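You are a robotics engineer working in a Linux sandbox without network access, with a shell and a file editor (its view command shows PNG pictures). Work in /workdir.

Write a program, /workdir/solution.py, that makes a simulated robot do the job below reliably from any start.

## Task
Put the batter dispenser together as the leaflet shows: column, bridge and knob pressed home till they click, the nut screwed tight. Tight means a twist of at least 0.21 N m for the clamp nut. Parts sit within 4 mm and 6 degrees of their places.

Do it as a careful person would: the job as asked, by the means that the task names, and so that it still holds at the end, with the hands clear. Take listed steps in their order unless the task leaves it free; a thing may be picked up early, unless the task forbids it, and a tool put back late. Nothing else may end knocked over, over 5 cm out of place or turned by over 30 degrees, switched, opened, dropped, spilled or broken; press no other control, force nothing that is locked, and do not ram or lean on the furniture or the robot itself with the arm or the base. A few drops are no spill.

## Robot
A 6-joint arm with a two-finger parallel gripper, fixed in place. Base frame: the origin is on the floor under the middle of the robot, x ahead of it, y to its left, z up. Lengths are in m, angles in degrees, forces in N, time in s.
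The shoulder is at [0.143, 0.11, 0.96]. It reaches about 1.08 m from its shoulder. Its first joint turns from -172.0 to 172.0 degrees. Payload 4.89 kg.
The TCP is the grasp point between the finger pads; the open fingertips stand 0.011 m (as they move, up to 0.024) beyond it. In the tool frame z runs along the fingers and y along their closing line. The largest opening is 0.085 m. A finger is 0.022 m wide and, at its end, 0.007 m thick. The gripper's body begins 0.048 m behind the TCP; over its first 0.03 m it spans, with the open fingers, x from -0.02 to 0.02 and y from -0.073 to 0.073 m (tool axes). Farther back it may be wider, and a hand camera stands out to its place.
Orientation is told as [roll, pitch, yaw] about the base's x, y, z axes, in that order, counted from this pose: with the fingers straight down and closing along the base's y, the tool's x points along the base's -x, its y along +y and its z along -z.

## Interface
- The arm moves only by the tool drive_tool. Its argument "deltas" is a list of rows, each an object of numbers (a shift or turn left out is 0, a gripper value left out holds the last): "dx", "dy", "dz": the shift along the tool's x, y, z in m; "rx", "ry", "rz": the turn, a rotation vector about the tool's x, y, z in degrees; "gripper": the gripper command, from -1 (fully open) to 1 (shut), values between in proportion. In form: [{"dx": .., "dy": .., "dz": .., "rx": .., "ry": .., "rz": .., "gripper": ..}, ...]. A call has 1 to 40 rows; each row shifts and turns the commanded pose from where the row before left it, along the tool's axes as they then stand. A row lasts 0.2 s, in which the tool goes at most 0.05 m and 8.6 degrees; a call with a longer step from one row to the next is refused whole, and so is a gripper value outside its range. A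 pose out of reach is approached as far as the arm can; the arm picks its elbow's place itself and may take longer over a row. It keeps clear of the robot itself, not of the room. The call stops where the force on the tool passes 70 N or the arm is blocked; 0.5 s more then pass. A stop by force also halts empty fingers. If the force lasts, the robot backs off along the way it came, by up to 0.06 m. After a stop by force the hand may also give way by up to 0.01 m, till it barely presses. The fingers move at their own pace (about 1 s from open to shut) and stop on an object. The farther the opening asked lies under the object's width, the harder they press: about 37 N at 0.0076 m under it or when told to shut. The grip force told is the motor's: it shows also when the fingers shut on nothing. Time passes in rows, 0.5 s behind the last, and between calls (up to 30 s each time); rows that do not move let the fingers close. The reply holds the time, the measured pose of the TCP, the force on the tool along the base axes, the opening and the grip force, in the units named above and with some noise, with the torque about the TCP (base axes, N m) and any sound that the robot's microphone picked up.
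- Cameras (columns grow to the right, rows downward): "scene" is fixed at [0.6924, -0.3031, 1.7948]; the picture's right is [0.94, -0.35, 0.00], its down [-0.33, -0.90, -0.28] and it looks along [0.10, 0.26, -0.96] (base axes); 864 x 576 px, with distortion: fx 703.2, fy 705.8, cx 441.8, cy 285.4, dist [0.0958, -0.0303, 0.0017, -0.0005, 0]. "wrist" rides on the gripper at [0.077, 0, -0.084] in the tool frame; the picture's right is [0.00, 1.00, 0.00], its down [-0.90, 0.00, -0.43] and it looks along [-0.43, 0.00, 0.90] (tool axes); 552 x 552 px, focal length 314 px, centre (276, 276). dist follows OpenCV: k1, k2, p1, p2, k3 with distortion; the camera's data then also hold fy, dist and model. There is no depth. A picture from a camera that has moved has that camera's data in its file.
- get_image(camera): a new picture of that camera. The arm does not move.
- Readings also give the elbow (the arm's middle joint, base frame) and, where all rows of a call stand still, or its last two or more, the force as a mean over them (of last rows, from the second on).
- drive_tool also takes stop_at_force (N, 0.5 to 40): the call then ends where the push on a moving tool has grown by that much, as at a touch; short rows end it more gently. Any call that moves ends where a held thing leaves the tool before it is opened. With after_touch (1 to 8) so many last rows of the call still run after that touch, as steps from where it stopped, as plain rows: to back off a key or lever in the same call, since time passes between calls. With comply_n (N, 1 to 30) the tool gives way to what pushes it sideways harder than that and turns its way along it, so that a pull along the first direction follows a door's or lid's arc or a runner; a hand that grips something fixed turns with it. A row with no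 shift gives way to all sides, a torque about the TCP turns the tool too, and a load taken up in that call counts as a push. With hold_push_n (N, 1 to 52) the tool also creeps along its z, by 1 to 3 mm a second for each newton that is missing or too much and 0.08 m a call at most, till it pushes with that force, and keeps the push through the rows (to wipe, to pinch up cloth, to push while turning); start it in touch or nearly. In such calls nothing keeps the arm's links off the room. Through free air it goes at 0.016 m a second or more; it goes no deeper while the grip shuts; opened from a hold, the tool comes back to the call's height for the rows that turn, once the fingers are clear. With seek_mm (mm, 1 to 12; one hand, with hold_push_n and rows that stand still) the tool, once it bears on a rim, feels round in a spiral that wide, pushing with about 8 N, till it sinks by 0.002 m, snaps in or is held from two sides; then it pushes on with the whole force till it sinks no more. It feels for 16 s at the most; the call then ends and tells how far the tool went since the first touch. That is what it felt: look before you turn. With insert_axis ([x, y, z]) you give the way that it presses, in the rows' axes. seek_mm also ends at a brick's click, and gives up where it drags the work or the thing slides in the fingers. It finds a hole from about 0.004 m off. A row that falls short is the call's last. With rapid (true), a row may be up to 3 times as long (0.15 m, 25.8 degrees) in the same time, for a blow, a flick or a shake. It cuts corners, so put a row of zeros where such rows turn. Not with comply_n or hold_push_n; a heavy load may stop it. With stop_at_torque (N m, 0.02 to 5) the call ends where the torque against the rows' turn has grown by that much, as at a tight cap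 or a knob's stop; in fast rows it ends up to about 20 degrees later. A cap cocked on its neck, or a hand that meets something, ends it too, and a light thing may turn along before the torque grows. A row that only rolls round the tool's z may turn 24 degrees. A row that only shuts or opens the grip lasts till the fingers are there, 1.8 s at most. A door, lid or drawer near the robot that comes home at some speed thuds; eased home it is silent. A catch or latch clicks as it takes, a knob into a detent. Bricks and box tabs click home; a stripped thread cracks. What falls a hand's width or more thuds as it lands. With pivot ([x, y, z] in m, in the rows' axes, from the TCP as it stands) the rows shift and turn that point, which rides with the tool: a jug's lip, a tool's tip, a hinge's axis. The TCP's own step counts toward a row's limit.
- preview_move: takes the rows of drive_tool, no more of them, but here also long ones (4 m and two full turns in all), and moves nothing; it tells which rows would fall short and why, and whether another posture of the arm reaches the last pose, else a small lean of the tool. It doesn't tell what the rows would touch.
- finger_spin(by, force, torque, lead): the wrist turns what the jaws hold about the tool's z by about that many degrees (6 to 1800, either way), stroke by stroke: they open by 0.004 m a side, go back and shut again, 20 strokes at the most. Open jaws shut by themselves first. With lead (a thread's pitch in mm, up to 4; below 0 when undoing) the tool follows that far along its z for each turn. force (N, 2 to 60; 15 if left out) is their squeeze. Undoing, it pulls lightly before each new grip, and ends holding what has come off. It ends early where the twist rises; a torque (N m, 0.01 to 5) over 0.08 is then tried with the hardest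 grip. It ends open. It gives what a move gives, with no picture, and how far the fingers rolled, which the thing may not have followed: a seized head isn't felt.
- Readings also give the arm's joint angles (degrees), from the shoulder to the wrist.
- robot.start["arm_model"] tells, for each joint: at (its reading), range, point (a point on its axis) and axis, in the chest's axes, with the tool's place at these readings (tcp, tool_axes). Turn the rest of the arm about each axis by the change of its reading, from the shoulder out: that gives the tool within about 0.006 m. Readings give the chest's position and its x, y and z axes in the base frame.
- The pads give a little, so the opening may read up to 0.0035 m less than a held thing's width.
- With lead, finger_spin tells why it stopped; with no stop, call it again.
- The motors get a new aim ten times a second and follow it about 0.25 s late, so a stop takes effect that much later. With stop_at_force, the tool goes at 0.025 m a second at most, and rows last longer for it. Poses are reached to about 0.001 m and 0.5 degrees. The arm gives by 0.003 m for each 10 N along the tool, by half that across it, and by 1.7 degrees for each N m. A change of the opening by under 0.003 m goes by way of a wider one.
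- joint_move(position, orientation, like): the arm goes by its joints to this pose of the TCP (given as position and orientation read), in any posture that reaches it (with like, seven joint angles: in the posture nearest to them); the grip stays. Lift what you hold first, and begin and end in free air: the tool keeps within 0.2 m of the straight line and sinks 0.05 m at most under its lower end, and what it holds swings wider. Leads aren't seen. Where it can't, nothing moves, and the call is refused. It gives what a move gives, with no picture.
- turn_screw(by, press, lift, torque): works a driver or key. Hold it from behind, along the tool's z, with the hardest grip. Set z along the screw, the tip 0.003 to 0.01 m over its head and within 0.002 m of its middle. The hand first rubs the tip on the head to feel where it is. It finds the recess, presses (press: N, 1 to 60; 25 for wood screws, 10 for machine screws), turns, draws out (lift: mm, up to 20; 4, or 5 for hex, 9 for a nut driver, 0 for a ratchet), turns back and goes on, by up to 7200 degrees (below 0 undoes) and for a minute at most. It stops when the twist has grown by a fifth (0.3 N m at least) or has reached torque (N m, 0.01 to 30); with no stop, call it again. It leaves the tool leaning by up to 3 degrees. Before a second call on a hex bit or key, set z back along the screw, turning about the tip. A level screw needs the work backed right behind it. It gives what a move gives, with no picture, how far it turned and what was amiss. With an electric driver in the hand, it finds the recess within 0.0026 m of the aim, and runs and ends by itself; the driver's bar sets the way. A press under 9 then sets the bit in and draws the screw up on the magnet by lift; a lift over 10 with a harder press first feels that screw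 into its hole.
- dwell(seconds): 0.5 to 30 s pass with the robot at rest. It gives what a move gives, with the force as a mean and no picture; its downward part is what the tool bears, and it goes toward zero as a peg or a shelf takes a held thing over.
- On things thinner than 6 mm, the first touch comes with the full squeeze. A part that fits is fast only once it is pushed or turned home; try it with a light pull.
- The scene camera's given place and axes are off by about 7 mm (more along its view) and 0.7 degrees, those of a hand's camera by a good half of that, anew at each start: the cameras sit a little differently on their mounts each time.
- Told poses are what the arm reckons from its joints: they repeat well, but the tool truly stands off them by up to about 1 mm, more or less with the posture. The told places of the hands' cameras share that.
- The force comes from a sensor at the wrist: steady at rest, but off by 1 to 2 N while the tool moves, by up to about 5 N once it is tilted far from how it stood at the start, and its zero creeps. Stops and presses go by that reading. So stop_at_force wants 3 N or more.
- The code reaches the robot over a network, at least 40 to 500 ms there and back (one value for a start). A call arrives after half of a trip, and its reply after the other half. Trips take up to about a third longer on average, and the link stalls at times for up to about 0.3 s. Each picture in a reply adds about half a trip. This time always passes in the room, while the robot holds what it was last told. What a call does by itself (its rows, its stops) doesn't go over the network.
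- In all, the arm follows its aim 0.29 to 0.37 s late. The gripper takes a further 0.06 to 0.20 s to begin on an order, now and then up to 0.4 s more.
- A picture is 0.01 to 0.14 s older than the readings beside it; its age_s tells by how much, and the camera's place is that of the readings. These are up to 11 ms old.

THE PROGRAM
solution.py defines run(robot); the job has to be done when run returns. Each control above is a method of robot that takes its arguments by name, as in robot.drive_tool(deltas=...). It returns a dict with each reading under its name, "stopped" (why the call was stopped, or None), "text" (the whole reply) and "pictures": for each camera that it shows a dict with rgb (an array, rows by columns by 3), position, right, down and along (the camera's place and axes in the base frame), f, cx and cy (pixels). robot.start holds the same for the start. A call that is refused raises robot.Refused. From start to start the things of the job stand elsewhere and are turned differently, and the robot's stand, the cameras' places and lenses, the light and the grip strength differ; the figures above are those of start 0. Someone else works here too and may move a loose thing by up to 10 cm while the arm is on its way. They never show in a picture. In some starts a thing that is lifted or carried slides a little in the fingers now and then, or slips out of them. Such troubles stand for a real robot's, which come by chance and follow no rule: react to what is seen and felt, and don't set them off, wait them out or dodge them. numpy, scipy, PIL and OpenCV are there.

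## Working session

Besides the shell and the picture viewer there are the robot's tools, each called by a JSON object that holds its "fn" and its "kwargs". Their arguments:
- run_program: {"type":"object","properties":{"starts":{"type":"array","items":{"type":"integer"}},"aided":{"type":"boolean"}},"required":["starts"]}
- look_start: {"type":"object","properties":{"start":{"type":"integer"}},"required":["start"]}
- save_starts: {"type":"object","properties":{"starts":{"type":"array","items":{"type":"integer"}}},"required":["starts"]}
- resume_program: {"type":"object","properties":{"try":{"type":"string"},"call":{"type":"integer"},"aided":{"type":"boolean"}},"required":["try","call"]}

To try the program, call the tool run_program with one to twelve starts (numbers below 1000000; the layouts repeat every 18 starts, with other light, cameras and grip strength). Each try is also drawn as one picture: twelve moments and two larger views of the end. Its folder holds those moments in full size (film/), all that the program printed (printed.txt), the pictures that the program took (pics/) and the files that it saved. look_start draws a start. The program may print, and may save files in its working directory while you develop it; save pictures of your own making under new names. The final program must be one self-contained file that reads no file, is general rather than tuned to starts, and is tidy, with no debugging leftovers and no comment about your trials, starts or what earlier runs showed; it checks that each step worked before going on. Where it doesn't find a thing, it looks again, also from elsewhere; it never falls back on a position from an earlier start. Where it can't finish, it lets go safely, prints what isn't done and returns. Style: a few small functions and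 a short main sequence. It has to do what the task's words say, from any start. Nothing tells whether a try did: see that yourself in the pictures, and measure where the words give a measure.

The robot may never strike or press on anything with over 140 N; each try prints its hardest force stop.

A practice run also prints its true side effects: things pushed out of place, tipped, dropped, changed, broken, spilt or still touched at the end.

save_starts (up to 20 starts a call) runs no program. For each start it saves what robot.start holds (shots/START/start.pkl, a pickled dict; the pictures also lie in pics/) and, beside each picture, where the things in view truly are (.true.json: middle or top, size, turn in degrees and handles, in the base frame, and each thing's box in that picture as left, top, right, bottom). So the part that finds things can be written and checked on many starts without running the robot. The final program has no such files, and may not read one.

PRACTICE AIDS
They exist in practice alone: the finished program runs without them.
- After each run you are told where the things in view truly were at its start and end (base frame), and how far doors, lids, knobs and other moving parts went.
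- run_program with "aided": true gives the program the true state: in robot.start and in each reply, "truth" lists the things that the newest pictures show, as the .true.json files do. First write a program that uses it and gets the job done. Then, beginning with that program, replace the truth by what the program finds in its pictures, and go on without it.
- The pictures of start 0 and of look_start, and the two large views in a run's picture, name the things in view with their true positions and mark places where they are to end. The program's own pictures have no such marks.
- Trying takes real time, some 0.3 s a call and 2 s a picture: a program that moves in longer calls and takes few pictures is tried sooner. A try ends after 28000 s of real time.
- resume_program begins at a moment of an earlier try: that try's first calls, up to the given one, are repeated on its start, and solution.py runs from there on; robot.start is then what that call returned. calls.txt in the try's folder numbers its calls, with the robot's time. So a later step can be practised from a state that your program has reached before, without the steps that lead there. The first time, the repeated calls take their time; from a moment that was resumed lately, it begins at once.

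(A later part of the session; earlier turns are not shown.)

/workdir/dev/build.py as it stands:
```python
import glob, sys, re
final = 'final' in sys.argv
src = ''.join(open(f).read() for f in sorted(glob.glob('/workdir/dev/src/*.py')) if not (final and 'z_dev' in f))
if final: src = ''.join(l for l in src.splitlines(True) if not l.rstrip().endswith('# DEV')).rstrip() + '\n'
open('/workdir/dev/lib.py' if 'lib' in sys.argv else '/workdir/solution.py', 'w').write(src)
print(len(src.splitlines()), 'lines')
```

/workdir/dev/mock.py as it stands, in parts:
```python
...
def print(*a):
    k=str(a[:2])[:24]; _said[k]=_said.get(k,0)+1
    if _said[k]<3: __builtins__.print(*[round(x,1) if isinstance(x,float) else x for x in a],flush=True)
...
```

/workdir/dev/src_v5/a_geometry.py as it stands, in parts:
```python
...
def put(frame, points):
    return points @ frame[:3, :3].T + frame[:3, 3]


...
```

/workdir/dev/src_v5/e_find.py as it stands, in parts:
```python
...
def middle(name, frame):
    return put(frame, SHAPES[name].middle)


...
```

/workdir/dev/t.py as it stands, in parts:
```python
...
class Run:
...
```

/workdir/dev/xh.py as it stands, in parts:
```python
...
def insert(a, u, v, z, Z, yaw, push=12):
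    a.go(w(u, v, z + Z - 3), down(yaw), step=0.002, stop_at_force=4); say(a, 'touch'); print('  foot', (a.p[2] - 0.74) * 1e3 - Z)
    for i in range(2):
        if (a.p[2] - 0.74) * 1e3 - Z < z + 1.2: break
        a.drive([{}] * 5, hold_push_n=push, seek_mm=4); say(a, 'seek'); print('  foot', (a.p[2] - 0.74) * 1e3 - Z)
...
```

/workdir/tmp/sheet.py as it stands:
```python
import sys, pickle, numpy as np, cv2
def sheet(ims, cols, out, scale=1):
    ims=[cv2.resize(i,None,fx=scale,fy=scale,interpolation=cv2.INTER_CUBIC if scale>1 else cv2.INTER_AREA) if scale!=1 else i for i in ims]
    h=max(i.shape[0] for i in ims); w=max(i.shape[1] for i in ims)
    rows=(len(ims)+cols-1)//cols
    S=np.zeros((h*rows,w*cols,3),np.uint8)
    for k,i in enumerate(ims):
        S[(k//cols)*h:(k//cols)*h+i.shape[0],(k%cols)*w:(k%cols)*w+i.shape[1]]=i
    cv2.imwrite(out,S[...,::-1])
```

```bash
cd /workdir; cat dev/src/d_arm* dev/src/f_plan*
```

```text
# ---------------------------------------------------------------- moving

SHOULDER = np.array([60, 0, 960])
UPPER_ARM, FOREARM, WRIST_ASIDE, WRIST_BACK, TOOL_LENGTH, LINK_RADIUS = 425, 392, 134, 100, 242, 46
STRETCH, ROLL = 806, 166
DOWN = pose(ry=180)
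Posture = namedtuple("Posture", "stretch bearing roll links")


class Failure(Exception):
    """The job can't be finished."""


class Trouble(Failure):
    """A step did not go as it should; it may be tried again."""


def posture(tool):
    """How the arm stands for a pose of the tool: shoulder to wrist, first and last joint, and points along its links."""
    axis = tool[:3, 2]
    wrist = tool[:3, 3] - TOOL_LENGTH * axis - SHOULDER
    bearing = np.arctan2(wrist[1], wrist[0]) - np.arcsin(min(1, WRIST_ASIDE / norm(wrist[:2])))
    side = np.array([-np.sin(bearing), np.cos(bearing), 0])
    knuckle = wrist + WRIST_BACK * unit(np.cross(side, axis))
    end = knuckle - WRIST_ASIDE * side
    along = min(UPPER_ARM, (UPPER_ARM ** 2 - FOREARM ** 2 + end @ end) / (2 * norm(end)))
    elbow = along * unit(end) + np.sqrt(UPPER_ARM ** 2 - along ** 2) * np.cross(unit(end), side)
    joints = [wrist + 100 * axis, wrist - 20 * axis, wrist, knuckle, knuckle + 20 * side, end - 20 * side, end, elbow]
    links = SHOULDER + np.vstack([np.linspace(a, b, int(norm(b - a) / 25) + 2) for a, b in pairwise(joints)])
    return Posture(norm(end), np.degrees(bearing), np.degrees(np.arctan2(*side @ tool[:3, :2])), links)


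def clearance(tool, points, things, limit=30):
    """The gap between the things and the arm with the given points on its tool; far below 0 if it can't get there."""
    stands = posture(tool)
    if stands.stretch > STRETCH + 1 or abs(stands.roll) > ROLL + 6:
        return -100
    return min(distances(things, put(tool, points), limit).min(),
               distances(things, stands.links, limit + LINK_RADIUS).min() - LINK_RADIUS)


def drawn_in(tool):
    """The pose, moved toward the robot as far as is needed to reach it."""
    while (excess := posture(tool).stretch - STRETCH) > 0.5:
        tool = pose(*unit(SHOULDER[:2] - tool[:2, 3]) * excess) @ tool
    return tool


def coordinates(tool):
    """Position, tilt and turn of the tool, counted so that the last joint stays in range between any two poses."""
    stands = posture(tool)
    _, _, z, w = Rotation.from_matrix((tool @ DOWN)[:3, :3]).as_quat()
    about = stands.bearing - stands.roll
    turn = about + (2 * np.degrees(np.arctan2(z, w)) - about + 180) % 360 - 180
    return np.r_[numbers(tool @ DOWN @ pose(rz=-turn))[:5], turn]


def leg(start, goal, step):
    """The poses along a straight way, one for each row."""
    a, b = coordinates(start), coordinates(goal)
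    count = int(max(norm((b - a)[:3]) / step, (norm((b - a)[3:5]) + abs(b - a)[5]) / 7.5)) + 1
    return [pose(*c[:5]) @ pose(rz=c[5]) @ DOWN for c in np.linspace(a, b, count + 1)[1:]]


def route(start, goal, points, things):
    """The lowest way up, across and down that keeps clear of the things."""
    options = []
    at_start, at_goal = (min(clearance(end, points, things), 6) for end in (start, goal))
    for inward, height in product((0, 90), np.arange(min(start[2, 3], goal[2, 3]), 1300, 30)):
        corners = [drawn_in(pose(*unit(SHOULDER[:2] - end[:2, 3]) * inward, max(0, height - end[2, 3])) @ end) for end in (start, goal)]
        legs = [[drawn_in(f) for f in leg(a, b, 30)] for a, b in pairwise([start, *corners, goal])]
        up, across, down = (min(clearance(f, points, things) for f in frames) for frames in legs)
        gap = min(30 + 4 * (up - at_start), across, 30 + 4 * (down - at_goal))
        options.append((gap - len(options) / 10, [f for frames in legs for f in frames + frames[-1:]]))
        if gap >= 28:
            break
    gap, frames = max(options, key=lambda option: option[0])
    if gap < 6:
        raise Trouble("there is no clear way")
    return frames


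class Arm:
    """The robot, with what it knows of the things around it: their places, which are built on, which may have fallen
    over, the spots that a close look showed to be empty, and how the held part sits in the fingers."""

    def __init__(self, robot):
        self.robot = robot
        self.places = {}
        self.built = ["base"]
        self.upset, self.empty = set(), []
        self.held, self.in_hand = None, None
        self.clicks = self.knocks = 0
        self.read(robot.start)
        self.mount = inv(self.tool) @ told_place(robot.start["pictures"]["wrist"])

    def read(self, reply):
        self.reply = reply
        self.tool = pose(*np.multiply(reply["position"], 1000))
        self.tool[:3, :3] = Rotation.from_euler("xyz", reply["orientation"], degrees=True).as_matrix() @ DOWN[:3, :3]
        self.opening = round(1000 * reply["opening"])
        heard = str(reply.get("heard", ""))
        self.clicks += heard.count("snap") - heard.count("pop")
        dev_reply(self)  # DEV

    def things(self, *left_out):
        return [(SHAPES[name], frame) for name, frame in self.places.items() if name not in (self.held, *left_out)]

    def send(self, rows, **options):
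        """Run the rows; tells why they were stopped, if they were."""
        for first in range(0, len(rows), 40):
            self.read(self.robot.drive_tool(deltas=rows[first:first + 40], **options))
            if self.held and (self.opening < PARTS[self.held].width - 3.5 or "left the tool" in str(self.reply["stopped"])):
                name, self.held = self.held, None
                self.places[name] = self.tool @ self.in_hand
                self.upset.add(name)
                raise Trouble(f"the {name} slipped out of the fingers")
            if self.reply["stopped"]:
                break
        return self.reply["stopped"]

    def follow(self, frames, rest=0, **options):
        steps = [numbers(inv(a) @ b) / (1000, 1000, 1000, 1, 1, 1) for a, b in pairwise([self.tool, *frames])]
        rows = [dict(zip(("dx", "dy", "dz", "rx", "ry", "rz"), step.tolist())) for step in steps]
        return self.send(rows + [{}] * rest, **options)

    def move(self, goal, step=12, rest=0, **options):
        return self.follow(leg(self.tool, goal, step), rest, **options)

    def travel(self, goal):
        points = skin(hand(self.opening))
        if self.held:
            points = np.vstack([points, put(self.in_hand, skin(SHAPES[self.held]))])
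        if self.follow(route(self.tool, goal, points, self.things()), rest=2):
            self.knocks += 1
            raise (Trouble if self.knocks < 2 else Failure)("the arm was stopped on its way")

    def grip(self, opening):
        self.send([{"gripper": 1 - 2 * min(opening, 85) / 85}])

    def look(self, tool=None):
        if tool is not None:
            self.travel(tool)
        return View(self.robot.get_image(camera="wrist")["pictures"]["wrist"], self.tool, self.mount, self.opening)

    def look_at(self, point, distance, turns=(0,), lean=0):
        """Point the fingers at the spot, leaning by at least so much, and take a picture at each turn of the last joint."""
        outward = pose(*point, rz=np.degrees(np.arctan2(*(point - SHOULDER)[1::-1])))
        for farther, more in product((0, 50, 100, 150), range(0, 56, 5)):
            tools = [outward @ pose(ry=-lean - more) @ pose(z=distance + farther, rz=turn) @ DOWN for turn in turns]
            if all(clearance(tool, skin(hand(self.opening)), self.things()) >= 28 for tool in tools):
                backward = apart(self.tool, tools[-1])[1] < apart(self.tool, tools[0])[1]
                return [self.look(tool) for tool in (tools[::-1] if backward else tools)]
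        raise Trouble("there is no place to look from")


# ---------------------------------------------------------------- choosing a grip

BACK, LIFT, HOVER, SLACK, HOLDER = 70, 32, 26, 14, 18
LEANS = range(0, 57, 7)


def grasp(grip, width, band, lean):
    """The tool's frame for a grip, leaning about the closing line, with no corner of a fingertip past the band."""
    inset = min(13, (band[1] - band[0]) / 2)
    corner = inset * abs(np.cos(np.radians(lean))) + 11 * abs(np.sin(np.radians(lean)))
    height = band[0] + corner if abs(lean) < 100 else band[1] - corner
    return grip @ pose(z=height, ry=lean) @ DOWN @ pose(z=inset - fingertip(width))


def holds(name, frame, others):
    """The tool's frames, in the part's own, for all grips that suit the way it lies."""
    part = PARTS[name]
    corners = grid((-11, 11), (0, -part.width / 2 - SLACK, part.width / 2 + SLACK), [fingertip(part.width)])
    for grip, lean in product(part.grips, {*LEANS, *np.negative(LEANS)}):
        x, y, z = (frame @ grip)[2, :3]
        tool = frame @ grasp(grip, part.width, part.band, 7 * round(np.degrees(np.arctan2(x, z)) / 7) + lean)
        if tilt(frame) < 45:
            yield inv(frame) @ tool
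        elif abs(y) < 0.4:
            for _ in range(5):
                tool = pose(z=2 - distances(others, put(tool, corners), 2).min()) @ tool
            if put(tool, corners[:2])[:, 2].min() < (frame @ grip @ pose(z=np.mean(part.band)))[2, 3] - 2.5:
                yield inv(frame) @ tool


def room(tool, width, rise, own, others):
    """How much room the hand has to come to a grip on the things `own`, and to rise from there; below 0 if none."""
    shut, wide = skin(hand(width)), skin(hand(width + SLACK))
    if tool[2, 2] > -0.5 or abs(posture(tool).roll) > ROLL or posture(pose(z=rise + 5) @ tool).stretch > STRETCH:
        return -1
    checks = [(tool @ pose(z=-back), wide, own + others) for back in (0, BACK + 5, 25, 50)]
    checks += [(pose(z=up) @ tool, shut, others) for up in (0, rise / 2, rise)]
    if any(clearance(*check, limit=2) < 0.7 for check in checks):
        return -1
    return clearance(tool @ pose(z=-12), wide, others, limit=12)


def alike(name, frame):
    """The frames in which the part lies just as it does in this one."""
    return np.array([frame @ pose(rz=turn) for turn in range(0, 360, PARTS[name].symmetry)])


def seats(arm, name):
    """The frames in which the part sits right: in line with the part that guides it, and turned as the base is."""
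    guide, base = PARTS[name].guide, arm.places["base"]
    seat = base @ PARTS[name].seat
    if guide in MOUTHS:
        mouth = np.array(MOUTHS[guide])
        seat[:2, 3] += (put(arm.places[guide], mouth) - put(base @ PARTS[guide].seat, mouth))[:2]
    return alike(name, seat)


def spare_places(arm, name):
    """Frames in which the part can be put by: first standing, then on its side with its top toward the robot."""
    spots = put(arm.places["board"], np.vstack([grid((-215, -170, 170, 230), (170, 230, 290)), grid((-330, 310), (-70, 40))]))
    spots = sorted(spots, key=lambda spot: norm(spot - SHOULDER))
    standing = [pose(*spot) @ rest for spot in spots for rest in resting(name, pose(), 30)]
    lying = [pose(*spot) @ rest for spot in spots for rest in resting(name, SIDE, 30) if rest[:2, 2] @ unit(SHOULDER - spot)[:2] > 0.85]
    if name == "rod":
        yield arm.places["board"] @ PARTS["rod"].home
    for frame in standing * (name != "rod") + lying:
        points = put(frame, skin(SHAPES[name]))
        points[:, 2] = np.maximum(points[:, 2], frame[2, 3] + 25)
        if distances(arm.things(name), points, 25).min() > 20:
            yield frame


def effort(tool, goal):
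    """A small cost for turning the tool far, and for taking the last joint far from its middle."""
    return apart(tool, goal)[1] / 250 + abs(posture(goal).roll) / 400


def best_grip(arm, name, start, goals, rise):
    """The most upright and balanced grip that has room both at the start and at one of the goals; None if there is none."""
    width, shape, others = PARTS[name].width, SHAPES[name], arm.things(name)
    best, at_goal = (-np.inf, None), {}

    def cost(tool):
        leans = tilt(start @ tool @ DOWN) + min(tilt(frame) for frame in goals @ tool @ DOWN)
        lever = abs(tool[2, 3] - shape.middle[2]) * norm(start[:2, 2])
        return leans / 14 + lever / 20 + abs(posture(start @ tool).roll) / 400

    for tool in sorted(holds(name, start, others), key=cost):
        if best[0] > 17 - cost(tool):
            break
        here = room(start @ tool, width, LIFT, [(shape, start)], others)
        for goal in goals if here > 0 else ():
            key = tuple(np.round(goal @ tool, 2).ravel())
            if key not in at_goal:
                at_goal[key] = room(goal @ tool, width, rise, [(shape, goal)], others)
            if at_goal[key] > 0:
                score = min(here, 9) + min(at_goal[key], 9) - cost(tool) - effort(start @ tool, goal @ tool)
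                best = max(best, (score, tool), key=lambda option: option[0])
    return best[1]


def plan(arm, name):
    """A grip that takes the part to its seat. Failing that, a grip and a spare place that bring it a step nearer."""
    start, goals, rise = arm.places[name], seats(arm, name), PARTS[name].entry + HOVER
    if (tool := best_grip(arm, name, start, goals, rise)) is not None:
        return tool, None
    for spare in spare_places(arm, name):
        nearer = tilt(start) > 45 if tilt(spare) > 45 else best_grip(arm, name, spare, goals, rise) is not None
        if nearer and (tool := best_grip(arm, name, start, alike(name, spare), HOLDER + HOVER)) is not None:
            return tool, spare
    arm.empty.append(middle(name, arm.places.pop(name)))
    raise Trouble(f"there is no way to grip the {name} where it was seen")


def within_reach(arm, goals, rise):
    """The one of the goals to which the held part is best taken as it sits in the fingers; None if there is none."""
    options = [(min(room(tool, PARTS[arm.held].width, rise, [], arm.things()), 9), effort(arm.tool, tool), goal)
               for goal in goals for tool in [goal @ inv(arm.in_hand)]]
    return max((option for option in options if option[0] > 0), key=lambda option: option[0] - option[1], default=[None])[-1]
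```

```bash
cd /workdir; cat dev/src/g_job* dev/src/z_dev* ; cat dev/t.py
```

```text
# ---------------------------------------------------------------- taking and placing

# The highlights on these parts shift too much for one picture to tell how they sit in the fingers.
GLINTING = ("pan", "grate", "spring")
HEAVIEST = 4.8


def reach_in(arm, name, goal, *stages):
    for back, step in stages:
        if arm.move(goal @ pose(z=-back), step, stop_at_force=5):
            raise Trouble(f"the fingers met something on their way to the {name}")


def approach(arm, name):
    """Bring the open fingers round the part, looking on the way that it is still there. Gives what plan() gives."""
    for last in (False, False, True):
        tool, spare = plan(arm, name)
        goal = arm.places[name] @ tool
        arm.grip(PARTS[name].width + SLACK)
        if still_there(arm, name, arm.look(goal @ pose(z=-BACK))) or last:
            reach_in(arm, name, goal, (BACK - 8, 4), (8, 5))
            if still_there(arm, name, arm.look()) or last:
                reach_in(arm, name, goal, (0, 2))
                return tool, spare
            arm.move(goal @ pose(z=-BACK), 8)
        locate(arm, name)


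def pick(arm, name):
    """Grip the part and lift it. Gives the spare place to take it to, if it can't go straight to its seat."""
    tool, spare = approach(arm, name)
    x, _, z, _, pitch, _ = numbers(inv(arm.tool) @ arm.places[name] @ tool)
    unloaded = arm.reply["wrist_force"][2]
    arm.grip(0)
    dev_note("grip", name, arm.opening, arm.reply["grip_force"], numbers(inv(arm.places[name] @ tool) @ arm.tool), 'lean', tilt(arm.tool @ DOWN), 'spare' * (spare is not None))  # DEV
    if abs(arm.opening - PARTS[name].width) > 3:
        raise Trouble(f"the fingers missed the {name}")
    arm.held, arm.in_hand = name, pose(x, 0, z, ry=pitch) @ inv(tool)
    if arm.move(pose(z=LIFT) @ arm.tool, 4, rest=2) or unloaded - arm.reply["wrist_force"][2] > HEAVIEST:
        arm.move(arm.places[name] @ tool, 3, stop_at_force=9)
        let_go(arm, PARTS[name].width, arm.places[name])
        raise Trouble(f"the {name} is caught on something")
    dev_note("load", name, unloaded - arm.reply["wrist_force"][2])  # DEV
    return spare


def check_grip(arm, view):
    """See how the held part sits in the fingers. Tells whether it has slid there."""
    dev_held(arm, view)  # DEV
    if arm.held in GLINTING:
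        return False
    shape, others, expected = SHAPES[arm.held], arm.things(), arm.tool @ arm.in_hand
    pads = arm.tool @ pose(z=fingertip(arm.opening) - 8)
    shifts = grid(np.arange(-3, 3.1), [0]) @ pads[:3, :3].T + grid([0], [0], np.arange(-28, 9))[:, None]
    pitched = [pads @ pose(ry=pitch) @ inv(pads) @ expected for pitch in np.arange(-45, 46, 1.5)]
    slides = np.vstack([spread(frame, frame[:3, 3] + shifts.reshape(-1, 3)) for frame in pitched])
    slid = slides[np.nansum(view.agreement(slides, view.visible(shape, expected, others)[::2]), axis=1).argmax()]
    settled = fit(shape, expected, [view], others, (0.2, 0.4, 0.4, 0.4, 1, 2 if arm.held == "hopper" else 0.2), (6, 4, 3, 2), pads)[0]
    slid = fit(shape, slid, [view], others, (0.7, 0.5, 0.7, 0.3, 1, 0.3), pivot=pads)[0]
    frames = [expected, settled, slid]
    scores = [support(shape, frame, [view], others) for frame in frames]
    frame = frames[np.argmax(np.subtract(scores, (0, 0, 0.05 if arm.held == "arm" else 0.16)))]
    dev_slid(arm, frame, pads, scores)  # DEV
    arm.in_hand = inv(arm.tool) @ frame
    return max(apart(expected, frame)) > 5


def lower(arm, seat, entry, play):
    """Lower the held part onto its seat, feeling for the way in where it bears on a rim. Tells whether it got there."""
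    def down():
        return arm.clicks > clicks and arm.held in CLICKING or (arm.tool @ arm.in_hand - seat)[2, 3] < play

    clicks = arm.clicks
    for height, step in ((entry + HOVER - 6, 3), (entry + 4, 4), (-4, 2)):
        if arm.move(pose(z=height) @ seat @ inv(arm.in_hand), step, stop_at_force=4):
            break
    dev_touch(arm, "touch", seat)  # DEV
    for _ in range(2):
        if not down() or arm.held in CLICKING and arm.clicks <= clicks:
            arm.move(pose(z=(seat - arm.tool @ arm.in_hand)[2, 3] - 6) @ arm.tool, 1.5, stop_at_force=9)
            dev_touch(arm, "push", seat)  # DEV
        if down():
            return True
        arm.send([{}] * 5, hold_push_n=10, seek_mm=4, insert_axis=(-arm.tool[2, :3]).tolist())
        dev_touch(arm, "seek", seat)  # DEV
    return down()


def let_go(arm, width, frame=None):
    """Open the fingers and draw back. A held part is left in the given frame."""
    if arm.held:
        arm.upset.discard(arm.held)
        arm.places[arm.held], arm.held = frame, None
    arm.grip(width + SLACK)
    arm.move(drawn_in(arm.tool @ pose(z=-BACK)), 8, rest=2)


def set_down(arm, spare=None):
    """Put the held part by: at the given spare place, or at any other that can be reached."""
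    for frame in [spare] * 2 * (spare is not None) + list(spare_places(arm, arm.held)) * 2:
        frame = within_reach(arm, alike(arm.held, frame), HOLDER + HOVER - 8)
        if frame is not None and not check_grip(arm, arm.look(drawn_in(pose(z=HOLDER + HOVER) @ frame @ inv(arm.in_hand)))):
            lower(arm, frame, HOLDER, 4 if arm.held == "rod" else 30)
            return let_go(arm, PARTS[arm.held].width, frame)
    raise Failure(f"there is no place to set the {arm.held} down")


def place(arm, name):
    """Put the held part on its seat and let go."""
    part = PARTS[name]
    for _ in range(4):
        if (seat := within_reach(arm, seats(arm, name), part.entry + HOVER - 8)) is None:
            break
        view = arm.look(drawn_in(pose(z=part.entry + HOVER) @ seat @ inv(arm.in_hand)))
        if check_grip(arm, view):
            continue
        if not any(still_there(arm, other, view) for other in (part.guide, *arm.built)):
            if find_stand(arm):
                continue
            arm.travel(view.tool)
        if lower(arm, seat, part.entry, part.play):
            return let_go(arm, part.width, seat)
        arm.move(pose(z=part.entry + HOVER + (seat - arm.tool @ arm.in_hand)[2, 3]) @ arm.tool, 4)
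        break
    raise Trouble(f"the {name} doesn't go onto its seat")


def sits(arm, name):
    """Whether the part was last seen on its seat."""
    frame = arm.places[name]
    seat = min(seats(arm, name), key=lambda seat: apart(seat, frame)[1])
    aside = norm((middle(name, frame) - middle(name, seat))[:2])
    turn = abs(numbers(inv(seat) @ frame)[5]) if PARTS[name].symmetry > 15 else 0
    dev_note("sits", name, middle(name, frame) - middle(name, seat), top(name, frame) - top(name, seat), float(turn))  # DEV
    return (aside < (9 if name == "spring" else 4.5) and -5 < top(name, frame) - top(name, seat) < 3.5
            and turn < PARTS[name].skew and tilt(frame) < 12)


def review(arm, guide):
    """See just where the guiding part stands; put it on again if it has come off."""
    if not confirm(arm, guide, inspect(arm, guide)) and find_stand(arm):
        confirm(arm, guide, inspect(arm, guide))
    if guide == arm.built[-1] != "base" and not sits(arm, guide):
        install(arm, arm.built.pop())


def attempt(arm, name):
    """Take the part to its seat, or to a spare place on the way there. Tells whether it sits on its seat."""
    review(arm, PARTS[name].guide)
    locate(arm, name)
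    if not sits(arm, name):
        if (spare := pick(arm, name)) is not None:
            set_down(arm, spare)
            return False
        place(arm, name)
        locate(arm, name)
    return sits(arm, name)


def install(arm, name):
    """Bring a part to its seat, from wherever it lies or has fallen."""
    troubled = False
    for _ in range(9):
        try:
            if arm.held:
                set_down(arm)
            elif troubled:
                let_go(arm, PARTS[name].width)
                survey(arm, [name])
            troubled = False
            if attempt(arm, name):
                arm.upset.discard(name)
                return arm.built.append(name)
        except Trouble as trouble:
            print(f"Trying again: {trouble}.")
            dev_note("TROUBLE", trouble)  # DEV
            troubled = True
    raise Failure(f"the {name} can't be brought to its seat")


# ---------------------------------------------------------------- screwing and pressing

SNUG, TIGHT, AIM = 0.16, 0.24, 0.29
STROKE = 112


def stroke(arm, nut):
    """The poses of the tool for one stroke round the nut, as upright as the arm's reach allows."""
    width, others = PARTS["nut"].width, arm.things("nut")
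    grips = sorted(ROUND, key=lambda grip: abs(posture(nut @ grip @ DOWN).roll))
    for lean, grip, side in product(LEANS, grips, (1, -1)):
        tool = grasp(grip, width, (5.5, 18), side * lean)
        frames = [nut @ pose(rz=turn) @ tool for turn in np.linspace(STROKE / 2, -STROKE / 2, 16)]
        if all(room(frame, width, 8, [(SHAPES["nut"], nut)], others) > 0 for frame in frames[::-3]):
            return frames
    raise Failure("the arm can't turn the nut")


def turn_back(arm, frames):
    arm.grip(PARTS["nut"].width + 8)
    arm.follow(frames[min(range(len(frames)), key=lambda i: apart(frames[i], arm.tool)[1])::-1])


def twist(arm, nut, by):
    """Turn the hand clockwise about the nut's axis. Gives the torque about that axis."""
    arm.follow([nut @ pose(rz=-by) @ inv(nut) @ arm.tool])
    return arm.reply["moment"][2] + np.cross((arm.tool - nut)[:3, 3] / 1000, arm.reply["wrist_force"])[2]


def tighten(arm, nut, frames):
    """Turn the nut on in small steps with the hardest grip, till the torque aimed at is reached or the fingers have
    slipped round more than one of its flats. Gives the highest torque."""
    free, torques = np.mean([twist(arm, nut, 0) for _ in range(4)]), [0]
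    arm.grip(0)
    while len(torques) < 22 and torques[-1] < AIM:
        torques.append(twist(arm, nut, 2.5) - free)
    dev_nut(arm, torques)  # DEV
    turn_back(arm, frames)
    return max(torques)


def screw(arm):
    """Run the nut down stroke by stroke and tighten it; where the fingers slip first, quick strokes take it farther."""
    width, nut = PARTS["nut"].width, arm.places["base"] @ NUT_SEAT
    nut[:2, 3] = arm.places["nut"][:2, 3]
    frames, torques = stroke(arm, nut), [0]
    dev_note("stroke lean", tilt(frames[0] @ DOWN))  # DEV
    arm.grip(width + 8)
    arm.travel(frames[0] @ pose(z=-40))
    reach_in(arm, "nut", frames[0], (0, 4))
    for count in range(30):
        if torques[-1] < SNUG:
            arm.grip(width - 4.5)
            seated = "torque" in str(arm.follow(frames[1:], stop_at_torque=0.12)) or count > 20
        else:
            arm.grip(0)
            arm.follow(frames[3::3], rapid=True)
        dev_touch(arm, f"turned {count}", nut)  # DEV
        turn_back(arm, frames)
        if seated:
            torques.append(tighten(arm, nut, frames))
        if torques[-1] >= AIM or sum(torque >= TIGHT for torque in torques) > 3:
            break
    let_go(arm, width)
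    arm.places["nut"] = nut
    dev_note("SCREWED", count, dev_yaw(arm))  # DEV
    print(f"The nut took {max(torques):.2f} N m." if max(torques) >= TIGHT else f"Not done: the nut took only {max(torques):.2f} N m.")


def straighten(arm):
    """Tightening takes the ring arm round as far as the column has play. Line it up between the fingers."""
    seat, width = arm.places["base"] @ PARTS["arm"].seat, 60
    for lean, side, grip in product(LEANS, (1, -1), ACROSS):
        tool = seat @ grasp(pose(41.5) @ grip, width, (-4, 12), side * lean)
        if room(tool, width, 8, [(SHAPES["arm"], seat)], arm.things("arm")) > 0:
            arm.grip(width + SLACK)
            arm.travel(tool @ pose(z=-40))
            if not arm.move(tool, 4, stop_at_force=4):
                arm.grip(width)
                arm.places["arm"] = seat
            dev_touch(arm, f"straighten {lean}", tool)  # DEV
            return let_go(arm, width)


def press(arm, name):
    """Press on the top of a part with the shut fingertips, to make it click home."""
    spot = arm.places[name] @ {"column": pose(z=170), "bridge": pose(-30, 0, 19), "knob": pose(z=30)}[name]
    arm.grip(0)
    for lean, grip in product(LEANS, sorted(ROUND, key=lambda grip: abs(posture(spot @ grip @ DOWN).roll))):
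        tool = spot @ grip @ pose(ry=lean) @ DOWN @ pose(x=11 if lean else 0, z=-fingertip(0))
        if room(pose(z=4) @ tool, 0, 12, [], arm.things()) > 5:
            arm.travel(pose(z=15) @ tool)
            arm.move(pose(z=-7) @ tool, 1, stop_at_force=12)
            dev_touch(arm, "press " + name, spot)  # DEV
            arm.move(pose(z=15) @ tool, 2)
            return let_go(arm, -SLACK)


def press_home(arm):
    """Press on the parts that click till as many have been heard to click home as are in place."""
    names = [name for name in CLICKING if name in arm.built]
    for name in names * 2 + names[:1]:
        if arm.clicks < len(names):
            press(arm, name)


def stand_clear(arm):
    """Put down what is still held and take the hand away."""
    with suppress(Failure):
        if arm.held:
            set_down(arm)
    with suppress(Failure):
        if arm.held:
            arm.move(pose(z=-350) @ arm.tool, 4, stop_at_force=4)
            let_go(arm, PARTS[arm.held].width, arm.tool @ arm.in_hand)
        arm.travel(drawn_in(pose(z=60) @ arm.tool @ pose(z=-60)))


def run(robot):
    arm = Arm(robot)
    try:
        find_parts(arm)
        for name in PARTS:
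            install(arm, name)
            if name == "nut":
                screw(arm)
                straighten(arm)
            press_home(arm)
        if arm.clicks < len(CLICKING):
            raise Failure("the column, the bridge and the knob weren't all heard to click home")
    except (Failure, robot.Refused) as failure:
        print(f"Not done: {failure}. Still loose: {', '.join(name for name in PARTS if name not in arm.built) or 'nothing'}.")
        dev_failure(arm)  # DEV
    stand_clear(arm)


import pickle, time, traceback
np.set_printoptions(suppress=True, precision=1, linewidth=170, floatmode="fixed")
DEV = dict(pics=[], log=[], truth={}, t0=time.process_time(), arm=None, calls=0, text=[], grip=0, nut=[])
NAMES = {'drip pan': 'pan', 'drip grate': 'grate', 'ring arm': 'arm', 'batter hopper': 'hopper', 'plunger rod': 'rod', 'return spring': 'spring',
         'stand column': 'column', 'clamp nut': 'nut', 'guide bridge': 'bridge', 'plunger knob': 'knob', 'draining board': 'board'}
DROP_FROM, DROP_COUNT = list(PARTS), 0
MIDDLE = {'hopper': (18, 0, 53.5)}
def dev_note(*a):
    clock = DEV['arm'].reply['clock'] if DEV['arm'] else 0
    text = f"[{clock:.0f} #{DEV['calls']} p{len(DEV['pics']) - 1}] " + ' '.join(str(round(float(x), 2) if isinstance(x, float) else x) for x in a)
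    DEV['text'].append(text)
    if a[0] in ('SCREWED', 'SLID', 'DROPPED'): print(text[:120])
    if a[0] == 'grip': DEV['grip'] = a[3]
def dev_truth(r):
    for t in r.get('truth') or []:
        if t['name'] in NAMES:
            k = NAMES[t['name']]; old = DEV['truth'].get(k); DEV['truth'][k] = t
            if old and DEV['arm'] and norm(np.subtract(old['centre'], t['centre'])) > 0.006 and k != DEV['arm'].held and k not in DEV.get('handled', ()):
                dev_note('TRUTH MOVED', k, (np.array(t['centre']) - old['centre']) * 1000, 'tilt', t['tilt'])
def dev_reply(arm):
    DEV['arm'] = arm
    if arm.held: DEV['handled'] = (arm.held,)
    if arm.reply.get('heard'): dev_note('HEARD', arm.reply['heard'], '->', arm.clicks)
    s = arm.reply['stopped']
    if s and 'as was asked' not in s: dev_note('STOP', s[:100])
def dev_error(name, frame):
    t = DEV['truth'].get(name)
    if t is None or frame is None: return ''
    mid = np.array(MIDDLE.get(name, SHAPES[name].middle))
    return f"err {put(frame, mid) - np.array(t['centre']) * 1000} tilt {tilt(frame):.0f}/{t['tilt']}"
def dev_log(kind, arm, name, frame, views, **more):
    DEV['log'].append(dict(kind=kind, name=name, frame=frame, pics=[getattr(v, 'number', -1) for v in views], places=dict(arm.places), held=arm.held, built=list(arm.built),
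                           in_hand=arm.in_hand, mount=arm.mount, tool=arm.tool, truth=dict(DEV['truth']), call=DEV['calls'], **more))
def dev_there(arm, name, frame, score, view):
    dev_log('there', arm, name, frame, [view], score=score)
    dev_note('there', name, float(score), numbers(inv(arm.places[name]) @ frame)[:2])
def dev_handle(arm, options, views):
    o = sorted(options, key=lambda o: -o[0]); yaw = lambda f: round(np.degrees(np.arctan2(f[1, 0], f[0, 0])))
    dev_log('handle', arm, 'hopper', o[0][1], views, score=o[0][0])
    dev_note('handle', *[f'{s:.2f}@{yaw(f)}' for s, f in o[:4]], 'true', DEV['truth'].get('hopper', {}).get('yaw'))
def dev_seen(arm, name, frame, score, views, options):
    dev_log('seen', arm, name, frame, views, score=score, options=options, upset=set(arm.upset))
    last = arm.places.get(name)
    dev_note('seen', name, float(score), '/'.join(f'{o[0]:.2f}' for o in options[1:3]) if len(options) < 4 else f'of{len(options)}', '' if frame is None or last is None else numbers(inv(last) @ frame), dev_error(name, frame))
def dev_survey(arm, views): dev_log('survey', arm, None, None, views)
def dev_calibration(arm, views): dev_log('calibration', arm, None, None, views)
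def dev_held(arm, view):
    dev_log('held', arm, arm.held, arm.tool @ arm.in_hand, [view], score=0)
    if arm.held in GLINTING: dev_note('held', arm.held, dev_error(arm.held, arm.tool @ arm.in_hand))
def dev_slid(arm, frame, pads, scores):
    DEV['log'][-1].update(frame=frame, score=max(scores))
    change = numbers(inv(pads) @ frame @ inv(arm.tool @ arm.in_hand) @ pads)
    dev_note('SLID' if abs(change).max() > 5 else 'held', arm.held, *map(float, scores), change, dev_error(arm.held, frame))
def dev_touch(arm, tag, seat):
    at = arm.tool @ arm.in_hand if arm.held else arm.tool
    dev_note(tag, arm.held or '', (at - seat)[:3, 3], 'F', np.array(arm.reply['wrist_force']), 'M', np.array(arm.reply['moment']) * 100, 'o', arm.opening, 'stop' if arm.reply['stopped'] else '')
def dev_yaw(arm):
    return f"grip {DEV['grip']} torques {DEV['nut']}"
def dev_nut(arm, torques):
    T = DEV['truth']
    if T: arm.look()
    DEV['nut'].append((round(100 * max(torques)), round(T['nut']['yaw'] - T['arm']['yaw']) if T else 0))
    dev_note('tighten', [round(100 * t) for t in torques], DEV['nut'][-1])
def dev_failure(arm):
    dev_log('failure', arm, None, None, [])
def dev_verdict(arm):
    arm.robot.get_image(camera='scene'); T = DEV['truth']
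    if 'column' not in T or 'pan' not in T: return
    base = pose(*np.array(T['column']['centre'][:2]) * 1000, 740, rz=numbers(arm.places['base'])[5]) @ pose(65); out = []
    for k, p in PARTS.items():
        if k in T:
            d = put(inv(base), np.array(T[k]['centre']) * 1000) - put(NUT_SEAT if k == 'nut' else p.seat, np.array(MIDDLE.get(k, SHAPES[k].middle)))
            y = (T[k]['yaw'] - numbers(base)[5] + p.symmetry / 2) % p.symmetry - p.symmetry / 2 if p.symmetry > 15 else 0
            out.append(f"{k} {norm(d):.1f}/{y:.0f}/{T[k]['tilt']}")
    print('END', ' '.join(out))
_look = Arm.look
def look(self, tool=None):
    v = _look(self, tool); v.number = len(DEV['pics']) - 1
    return v
Arm.look = look
class Spy:
    def __init__(s, robot): s.robot = robot; s.start = robot.start; s.Refused = robot.Refused; dev_truth(robot.start)
    def seed(s):
        DEV['rng'] = np.random.default_rng(int(s.start['pictures']['wrist']['rgb'].sum())); DEV['drop'] = list(DEV['rng'].choice(DROP_FROM, DROP_COUNT, replace=False))
        return s
    def __getattr__(s, k):
        def call(**a):
            arm = DEV['arm']
            if k == 'drive_tool' and arm.held in DEV['drop'] and len(a) == 1 and len(a['deltas']) > 9 and a['deltas'][-1] == {}:
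                DEV['drop'].remove(arm.held); n = int(DEV['rng'].integers(3, min(len(a['deltas']) - 2, 26)))
                r = s.robot.drive_tool(deltas=a['deltas'][:n] + [dict(a['deltas'][n], gripper=1 - 2 * (arm.opening + 7) / 85), a['deltas'][n + 1]])
                dev_note('DROPPED', arm.held, np.array(r['position']) * 1000, r.get('heard')); a = dict(deltas=[{'gripper': 1}])
            r = getattr(s.robot, k)(**a); DEV['calls'] += 1; dev_truth(r)
            if k == 'get_image':
                p = dict(r['pictures'][a['camera']]); p['rgb'] = cv2.imencode('.png', p['rgb'])[1]
                DEV['pics'].append(dict(p, tool=DEV['arm'].tool, opening=DEV['arm'].opening, truth=r.get('truth')))
            return r
        return call
_run = run
def run(robot):
    try:
        _run(Spy(robot).seed()); dev_verdict(DEV['arm'])
    except Exception: print(traceback.format_exc()[-600:])
    print('clicks', DEV['arm'].clicks, 'cpu', round(time.process_time() - DEV['t0']), 'clock', DEV['arm'].reply['clock'])
    open('log.txt', 'w').write('\n'.join(DEV['text']) + '\n')
    pickle.dump(dict(pics=DEV['pics'], log=DEV['log']), open('log.pkl', 'wb'))
import sys, pickle, time, json; sys.path[:0]=['/workdir/tmp','/workdir/dev']
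from lib import *
from sheet import sheet
np.set_printoptions(suppress=True, precision=2, linewidth=160)
def over(v, items, others=(), k=4, pad=14, box=None, gam=0.75, dots=True):
    px=[v.project(f, v.visible(s,f,[o for o in list(items)+list(others) if o[0] is not s])[:,:3]) for s,f in items]
    px=np.concatenate(px)
    if box is None:
        if not len(px): return np.zeros((50,50,3),np.uint8)
        box=(int(max(0,px.real.min()-pad)),int(max(0,px.imag.min()-pad)),int(px.real.max()+pad),int(px.imag.max()+pad))
    x0,y0,x1,y1=box
    if k>20: k=k/max(x1-x0,y1-y0)
    im=cv2.resize((255*(np.clip(v.image[y0:y1,x0:x1],0,255)/255)**gam).astype(np.uint8),None,fx=k,fy=k,interpolation=cv2.INTER_CUBIC)
    if dots:
      for u in (px-(x0+1j*y0)+.5+.5j)*k-.5-.5j: cv2.circle(im,(int(u.real*8),int(u.imag*8)),9,(255,255,0),-1,cv2.LINE_AA,3)
    return im
import glob
class Run:
    def __init__(s, n):
        a=str(n).split('_'); s.dir=glob.glob(f'/workdir/runs/{int(a[0]):03d}_'+('start'+a[1] if len(a)>1 else '*'))[0]; d=pickle.load(open(s.dir+'/log.pkl','rb')); s.pics=d['pics']; s.log=d['log']; s.mount=s.log[-1]['mount']
    def view(s,i,mount=None):
        p=dict(s.pics[i]); p['rgb']=cv2.imdecode(p['rgb'],1)
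        if 'dist' in p: return View(p)
        m=s.mount if mount is None else mount; v=View(p,p['tool'],m if m[0,3]>50 else inv(p['tool'])@told_place(p)@m,p['opening']); v.number=i; v.tool=p['tool']; v.opening=p['opening']; v.truth={NAMES[t['name']]:t for t in p['truth'] or [] if t['name'] in NAMES}; return v
    def others(s,e):
        o=[(SHAPES[k],f) for k,f in e['places'].items() if k not in (e['name'],e['held'])]
        if e['held'] and e['held']!=e['name']: o.append((SHAPES[e['held']],e['tool']@e['in_hand']))
        return o
    def show(s,e,k=460,full=False,j=-1,**kw):
        v=s.view(e['pics'][j]); im=over(v,[(SHAPES[e['name']],e['frame'])],s.others(e),k=k,box=(0,0,552,552) if full else None,**kw)
        cv2.putText(im,f"{e['kind']} {e['name']} p{e['pics'][j]} {e.get('score',0):.2f}",(4,14),0,0.5,(0,255,255),1); return im
```

```bash
cd /workdir; python dev/build.py lib; cat tmp/d0.py; cat > tmp/d1.py <<'E'
import sys; sys.path.insert(0,'/workdir/dev')
from t import *
for s in [101,102,103,104,105,106,107,108,109,110,111,113]:
    r=Run(f'26_{s}')
    for e in r.log:
        if e['kind']=='dropped':
            t=e['truth'].get(e['name']); c=np.array(t['centre'])*1000
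            B=e['places']['board']
            print(s,e['name'],'uv',np.round(put(inv(B),c)).astype(int),'tilt',t['tilt'],'from',np.round(put(inv(B),middle(e['name'],e['frame']))).astype(int), e['pics'])
    if s==101: print(t, [ (e['kind'],e['name']) for e in r.log][-12:])
E
python tmp/d1.py | awk '{$1=$1};1' | cut -c1-330 | head -130
```

```text
1332 lines
import sys; sys.path.insert(0,'/workdir/dev')
from t import *
ims=[]
for a in sys.argv[1:]:
    r,name=a.split(':'); R=Run('26_'+r)
    e=[e for e in R.log if e['name']==name and e['kind']=='near'][0]
    v=R.view(e['pics'][0]); c=np.array(e['truth'][name]['centre'])*1000; p=v.project(pose(),c[None])[0]; h=150 if name in('column','rod','hopper') else 90
    x,y=int(np.clip(p.real,h,552-h)),int(np.clip(p.imag,h,552-h))
    im=cv2.resize((255*(np.clip(v.image[y-h:y+h,x-h:x+h],0,255)/255)**.75).astype(np.uint8),(260,260)); cv2.putText(im,f"{a} t{e['truth'][name]['tilt']}",(4,14),0,0.5,(0,255,255),1); ims.append(im)
sheet(ims,5,'/workdir/tmp/a.png')
101 pan uv [-69 41 17] tilt 0 from [-70 40 107] [14, 15, 16, 17]
101 grate uv [24 51 21] tilt 0 from [31 98 82] [31, 32, 33, 34]
101 column uv [-213 41 93] tilt 0 from [-214 41 276] [41, 42, 43, 44]
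101 arm uv [-223 -47 26] tilt 10 from [-240 -57 233] [51, 52, 53, 54]
101 nut uv [154 -53 16] tilt 0 from [156 -51 201] [61, 62, 63, 64]
101 hopper uv [200 -12 39] tilt 71 from [117 95 231] [73, 74, 75, 76]
101 rod uv [-211 -13 33] tilt 82 from [-169 17 273] [83, 84, 85, 86]
101 spring uv [ 308 -312 -730] tilt 90 from [ 198 -125 184] [93, 94, 95, 96]
101 bridge uv [ 10 -43 19] tilt 0 from [ 10 -43 186] [101, 102, 103, 104]
101 knob uv [368 -20 15] tilt 180 from [372 -67 182] [111, 112, 113, 114]
{'name': 'plunger knob', 'centre': [1.055, -0.186, 0.755], 'size': [0.03, 0.03, 0.03], 'yaw': 33.0, 'tilt': 180, 'foot_top_z': [0.74, 0.77]} [('there', 'spring'), ('dropped', 'spring'), ('seen', 'bridge'), ('there', 'bridge'), ('there', 'bridge'), ('dropped', 'bridge'), ('near', 'bridge'), ('seen', 'knob'), ('there', 'knob'), ('
102 pan uv [-17 104 25] tilt 15 from [ 13 153 79] [14, 15, 16, 17]
102 grate uv [40 20 21] tilt 180 from [ 32 149 83] [24, 25, 26, 27]
102 column uv [-214 39 93] tilt 0 from [-193 59 276] [34, 35, 36, 37]
102 arm uv [-167 -45 30] tilt 0 from [-159 -43 191] [44, 45, 46, 47]
102 nut uv [-255 573 -732] tilt 180 from [357 -59 194] [54, 55, 56, 57]
102 hopper uv [174 21 61] tilt 0 from [172 35 214] [64, 65, 66, 67]
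102 rod uv [-155 41 82] tilt 0 from [-156 40 264] [74, 75, 76, 77]
102 spring uv [267 -79 10] tilt 90 from [286 -89 157] [84, 85, 86, 87]
102 bridge uv [ 11 -44 19] tilt 0 from [ 11 -44 140] [94, 95, 96, 97]
102 knob uv [ 164 -118 15] tilt 0 from [ 164 -118 154] [104, 105, 106, 107]
103 pan uv [-70 39 17] tilt 0 from [-70 39 79] [14, 15, 16, 17]
103 grate uv [33 77 21] tilt 180 from [ 30 175 82] [24, 25, 26, 27]
103 column uv [-215 40 93] tilt 0 from [-214 40 215] [34, 35, 36, 37]
103 arm uv [-281 -82 17] tilt 4 from [-284 -82 126] [44, 45, 46, 47]
103 nut uv [ 93 -114 8] tilt 0 from [ 93 -114 221] [54, 55, 56, 57]
103 hopper uv [202 -19 39] tilt 71 from [136 74 225] [66, 67, 68, 69]
103 rod uv [-155 40 82] tilt 0 from [-156 40 301] [76, 77, 78, 79]
103 spring uv [ 76 -64 26] tilt 0 from [ 72 -68 248] [86, 87, 88, 89]
103 bridge uv [ 10 -44 19] tilt 0 from [ 10 -43 132] [96, 97, 98, 99]
103 knob uv [ 372 -220 -725] tilt 90 from [215 -52 23] [104, 105, 106, 107]
104 pan uv [ 5 141 29] tilt 0 from [ 30 175 79] [14, 15, 16, 17]
104 grate uv [41 38 21] tilt 0 from [40 40 82] [24, 25, 26, 27]
104 column uv [-197 9 99] tilt 25 from [-214 41 275] [34, 35, 36, 37]
104 arm uv [-246 -62 22] tilt 8 from [-243 -63 182] [44, 45, 46, 47]
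104 nut uv [ -37 -125 8] tilt 0 from [ -36 -125 92] [54, 55, 56, 57]
104 hopper uv [171 34 61] tilt 0 from [135 75 226] [66, 67, 68, 69]
104 rod uv [-156 39 82] tilt 0 from [-156 40 327] [76, 77, 78, 79]
104 spring uv [268 -96 10] tilt 90 from [ 270 -115 103] [86, 87, 88, 89]
104 bridge uv [ 10 -44 19] tilt 0 from [ 11 -44 187] [96, 97, 98, 99]
104 knob uv [ 114 -106 15] tilt 90 from [ 148 -113 105] [106, 107, 108, 109]
105 pan uv [-70 41 17] tilt 0 from [-70 41 79] [14, 15, 16, 17]
105 grate uv [37 48 21] tilt 180 from [ 30 176 82] [24, 25, 26, 27]
105 column uv [-214 49 93] tilt 7 from [-172 79 276] [34, 35, 36, 37]
105 arm uv [-250 -68 23] tilt 9 from [-246 -72 156] [44, 45, 46, 47]
105 nut uv [ -11 -117 8] tilt 0 from [ -10 -116 169] [54, 55, 56, 57]
105 hopper uv [217 -21 37] tilt 71 from [172 36 189] [66, 67, 68, 69]
105 rod uv [-156 40 82] tilt 0 from [-155 39 328] [76, 77, 78, 79]
105 spring uv [140 -68 18] tilt 89 from [ 145 -105 131] [86, 87, 88, 89]
105 bridge uv [ 13 -43 19] tilt 0 from [ 10 -44 294] [96, 97, 98, 99]
106 pan uv [-72 40 16] tilt 0 from [-54 63 79] [14, 15, 16, 17]
106 grate uv [ 31 174 26] tilt 0 from [ 28 176 82] [24, 25, 26, 27]
106 column uv [-216 39 92] tilt 0 from [-194 59 275] [34, 35, 36, 37]
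106 arm uv [-307 -6 15] tilt 3 from [-314 -4 176] [44, 45, 46, 47]
106 nut uv [ 103 -904 -733] tilt 180 from [ 81 -91 220] [54, 55, 56, 57]
106 hopper uv [167 49 60] tilt 0 from [170 36 190] [64, 65, 66, 67]
106 rod uv [-158 39 81] tilt 0 from [-157 41 328] [74, 75, 76, 77]
106 spring uv [150 -87 14] tilt 70 from [ 152 -113 140] [84, 85, 86, 87]
106 bridge uv [ 10 -44 18] tilt 0 from [ 11 -44 106] [94, 95, 96, 97]
106 knob uv [276 1 14] tilt 0 from [274 0 262] [104, 105, 106, 107]
107 pan uv [-69 41 17] tilt 0 from [-70 40 108] [14, 15, 16, 17]
107 grate uv [40 41 21] tilt 0 from [40 41 82] [24, 25, 26, 27]
107 column uv [-214 41 93] tilt 0 from [-213 41 276] [34, 35, 36, 37]
107 arm uv [-166 -43 30] tilt 0 from [-160 -42 191] [44, 45, 46, 47]
107 nut uv [ 195 -118 8] tilt 0 from [ 192 -114 220] [54, 55, 56, 57]
107 hopper uv [222 -14 37] tilt 71 from [172 35 214] [66, 67, 68, 69]
107 rod uv [-179 -78 36] tilt 117 from [-167 17 274] [76, 77, 78, 79]
107 spring uv [ 89 -533 -730] tilt 90 from [ 80 -104 185] [91, 92, 93, 94]
107 bridge uv [ 12 -42 19] tilt 0 from [ 12 -43 159] [99, 100, 101, 102]
107 knob uv [295 -89 15] tilt 90 from [ 311 -109 101] [109, 110, 111, 112]
108 pan uv [-53 63 18] tilt 0 from [-20 109 79] [14, 15, 16, 17]
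108 grate uv [ 35 130 21] tilt 18 from [ 29 176 82] [24, 25, 26, 27]
108 column uv [-214 40 94] tilt 0 from [-214 40 275] [34, 35, 36, 37]
108 arm uv [-141 -69 33] tilt 9 from [-144 -70 141] [44, 45, 46, 47]
108 nut uv [307 49 9] tilt 0 from [305 52 220] [54, 55, 56, 57]
108 hopper uv [185 118 34] tilt 78 from [154 56 219] [66, 67, 68, 69]
108 rod uv [-156 40 83] tilt 0 from [-156 39 234] [76, 77, 78, 79]
108 spring uv [ 126 -118 11] tilt 90 from [ 153 -124 266] [86, 87, 88, 89]
108 bridge uv [17 11 19] tilt 45 from [16 14 17] [106, 107, 108, 109]
108 knob uv [309 -46 16] tilt 0 from [303 -45 235] [116, 117, 118, 119]
109 pan uv [-69 41 16] tilt 0 from [-70 41 49] [14, 15, 16, 17]
109 grate uv [41 43 20] tilt 0 from [41 41 82] [24, 25, 26, 27]
109 column uv [-182 68 92] tilt 0 from [-150 98 276] [34, 35, 36, 37]
109 arm uv [-314 21 16] tilt 9 from [-322 22 224] [44, 45, 46, 47]
109 nut uv [341 51 7] tilt 0 from [342 51 219] [54, 55, 56, 57]
109 hopper uv [174 25 60] tilt 0 from [172 34 165] [66, 67, 68, 69]
109 rod uv [-156 40 81] tilt 0 from [-509 -585 -671] [74, 75, 76, 77]
109 spring uv [ 32 -123 -731] tilt 90 from [ 8 -110 260] [84, 85, 86, 87]
109 bridge uv [ 11 -44 18] tilt 0 from [ 11 -43 230] [92, 93, 94, 95]
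109 knob uv [ 58 -109 14] tilt 0 from [ 57 -112 101] [102, 103, 104, 105]
110 pan uv [-27 90 23] tilt 12 from [ -4 131 79] [14, 15, 16, 17]
110 grate uv [42 37 21] tilt 0 from [42 36 82] [24, 25, 26, 27]
110 column uv [-176 42 97] tilt 28 from [-193 59 275] [34, 35, 36, 37]
110 arm uv [-182 -71 30] tilt 0 from [-195 -65 191] [44, 45, 46, 47]
110 nut uv [ 76 -106 8] tilt 0 from [ 75 -106 220] [54, 55, 56, 57]
110 hopper uv [182 97 33] tilt 71 from [117 96 231] [66, 67, 68, 69]
110 rod uv [-146 40 84] tilt 9 from [-608 -487 -670] [74, 75, 76, 77]
110 spring uv [-10 -84 20] tilt 45 from [ -6 -110 293] [84, 85, 86, 87]
110 bridge uv [ 12 -42 19] tilt 0 from [ 11 -43 290] [94, 95, 96, 97]
110 knob uv [176 -96 15] tilt 76 from [ 174 -115 100] [104, 105, 106, 107]
111 pan uv [ -8 111 24] tilt 36 from [ 13 153 79] [14, 15, 16, 17]
111 grate uv [41 40 21] tilt 0 from [38 67 82] [24, 25, 26, 27]
111 column uv [-213 41 93] tilt 0 from [-214 41 186] [34, 35, 36, 37]
111 arm uv [-170 -94 22] tilt 20 from [-177 -63 114] [44, 45, 46, 47]
111 nut uv [ 299 -110 8] tilt 0 from [ 299 -109 219] [54, 55, 56, 57]
111 hopper uv [225 -36 37] tilt 71 from [171 35 214] [66, 67, 68, 69]
111 rod uv [-155 40 82] tilt 0 from [-156 41 193] [76, 77, 78, 79]
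111 spring uv [348 -28 10] tilt 90 from [288 -52 238] [86, 87, 88, 89]
111 bridge uv [ 12 -43 19] tilt 0 from [ 10 -43 171] [96, 97, 98, 99]
111 knob uv [ 43 -145 -725] tilt 90 from [ -49 -116 107] [106, 107, 108, 109]
113 pan uv [-64 29 17] tilt 0 from [-45 57 79] [20, 21, 22, 23]
113 grate uv [37 67 17] tilt 10 from [ 30 175 83] [30, 31, 32, 33]
113 column uv [-214 41 93] tilt 0 from [-214 40 275] [40, 41, 42, 43]
113 arm uv [-210 119 12] tilt 0 from [-202 119 198] [50, 51, 52, 53]
113 nut uv [155 -52 16] tilt 0 from [155 -52 228] [60, 61, 62, 63]
113 hopper uv [166 144 31] tilt 71 from [117 95 232] [72, 73, 74, 75]
113 rod uv [-155 40 82] tilt 0 from [-155 40 355] [82, 83, 84, 85]
113 spring uv [192 -77 18] tilt 89 from [ 206 -124 260] [92, 93, 94, 95]
113 bridge uv [ 9 -44 19] tilt 0 from [ 10 -44 106] [102, 103, 104, 105]
113 knob uv [ -52 -119 15] tilt 0 from [ -53 -119 138] [112, 113, 114, 115]
```

```bash
cd /workdir; for d in runs/0{17,18,20,21,24}_*; do f=$d/log.txt; [ -f $f ] || f=$d/printed.txt; grep -a -h "slipped out" $f | grep -a -o "the [a-z]* slipped" | awk -v d=$(basename $d) '{printf "%s:%s ", d, $2}'; done; echo; grep -h -B4 -A3 "slipped out" runs/024_*/log.txt | grep -E "grip|TROUBLE|HEARD|TRUTH" | cut -c1-130 | head -50
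```

```text
018_start11:knob 018_start3:arm 018_start4:hopper 018_start8:column 020_start11:pan 020_start11:grate 021_start11:column 021_start9:arm 021_start9:arm 021_start9:arm 024_start21:arm 024_start22:column 024_start25:bridge 024_start26:column 024_start27:pan 024_start28:arm 
[399 #132 p42] grip arm 32 38.4 [-0.1  0.8 -0.2  0.0 -0.2 -0.1] lean 0.5 
[402 #133 p42] TROUBLE the arm slipped out of the fingers
[266 #100 p33] grip column 20 28.8 [ 0.4  0.1 -0.5 -0.3 -0.1  0.1] lean 0.32 
[269 #101 p33] TROUBLE the column slipped out of the fingers
[1006 #406 p89] grip bridge 26 35.5 [-0.3 -0.5 -0.6 -0.6 -0.1  0.1] lean 0.61 
[1012 #408 p89] TROUBLE the bridge slipped out of the fingers
[272 #101 p33] grip column 20 22.8 [-0.5  0.4 -0.1  0.0 -0.2  0.1] lean 0.2 
[277 #103 p33] TROUBLE the column slipped out of the fingers
[147 #39 p15] grip pan 56 42.3 [ 0.5 -0.2  0.2 -0.1 -0.2  0.3] lean 0.22 
[150 #40 p15] TROUBLE the pan slipped out of the fingers
[415 #158 p49] grip arm 32 43.8 [ 0.0 -0.2 -0.2 -0.0 -0.1 -0.0] lean 14.1 
[418 #159 p49] TROUBLE the arm slipped out of the fingers
```

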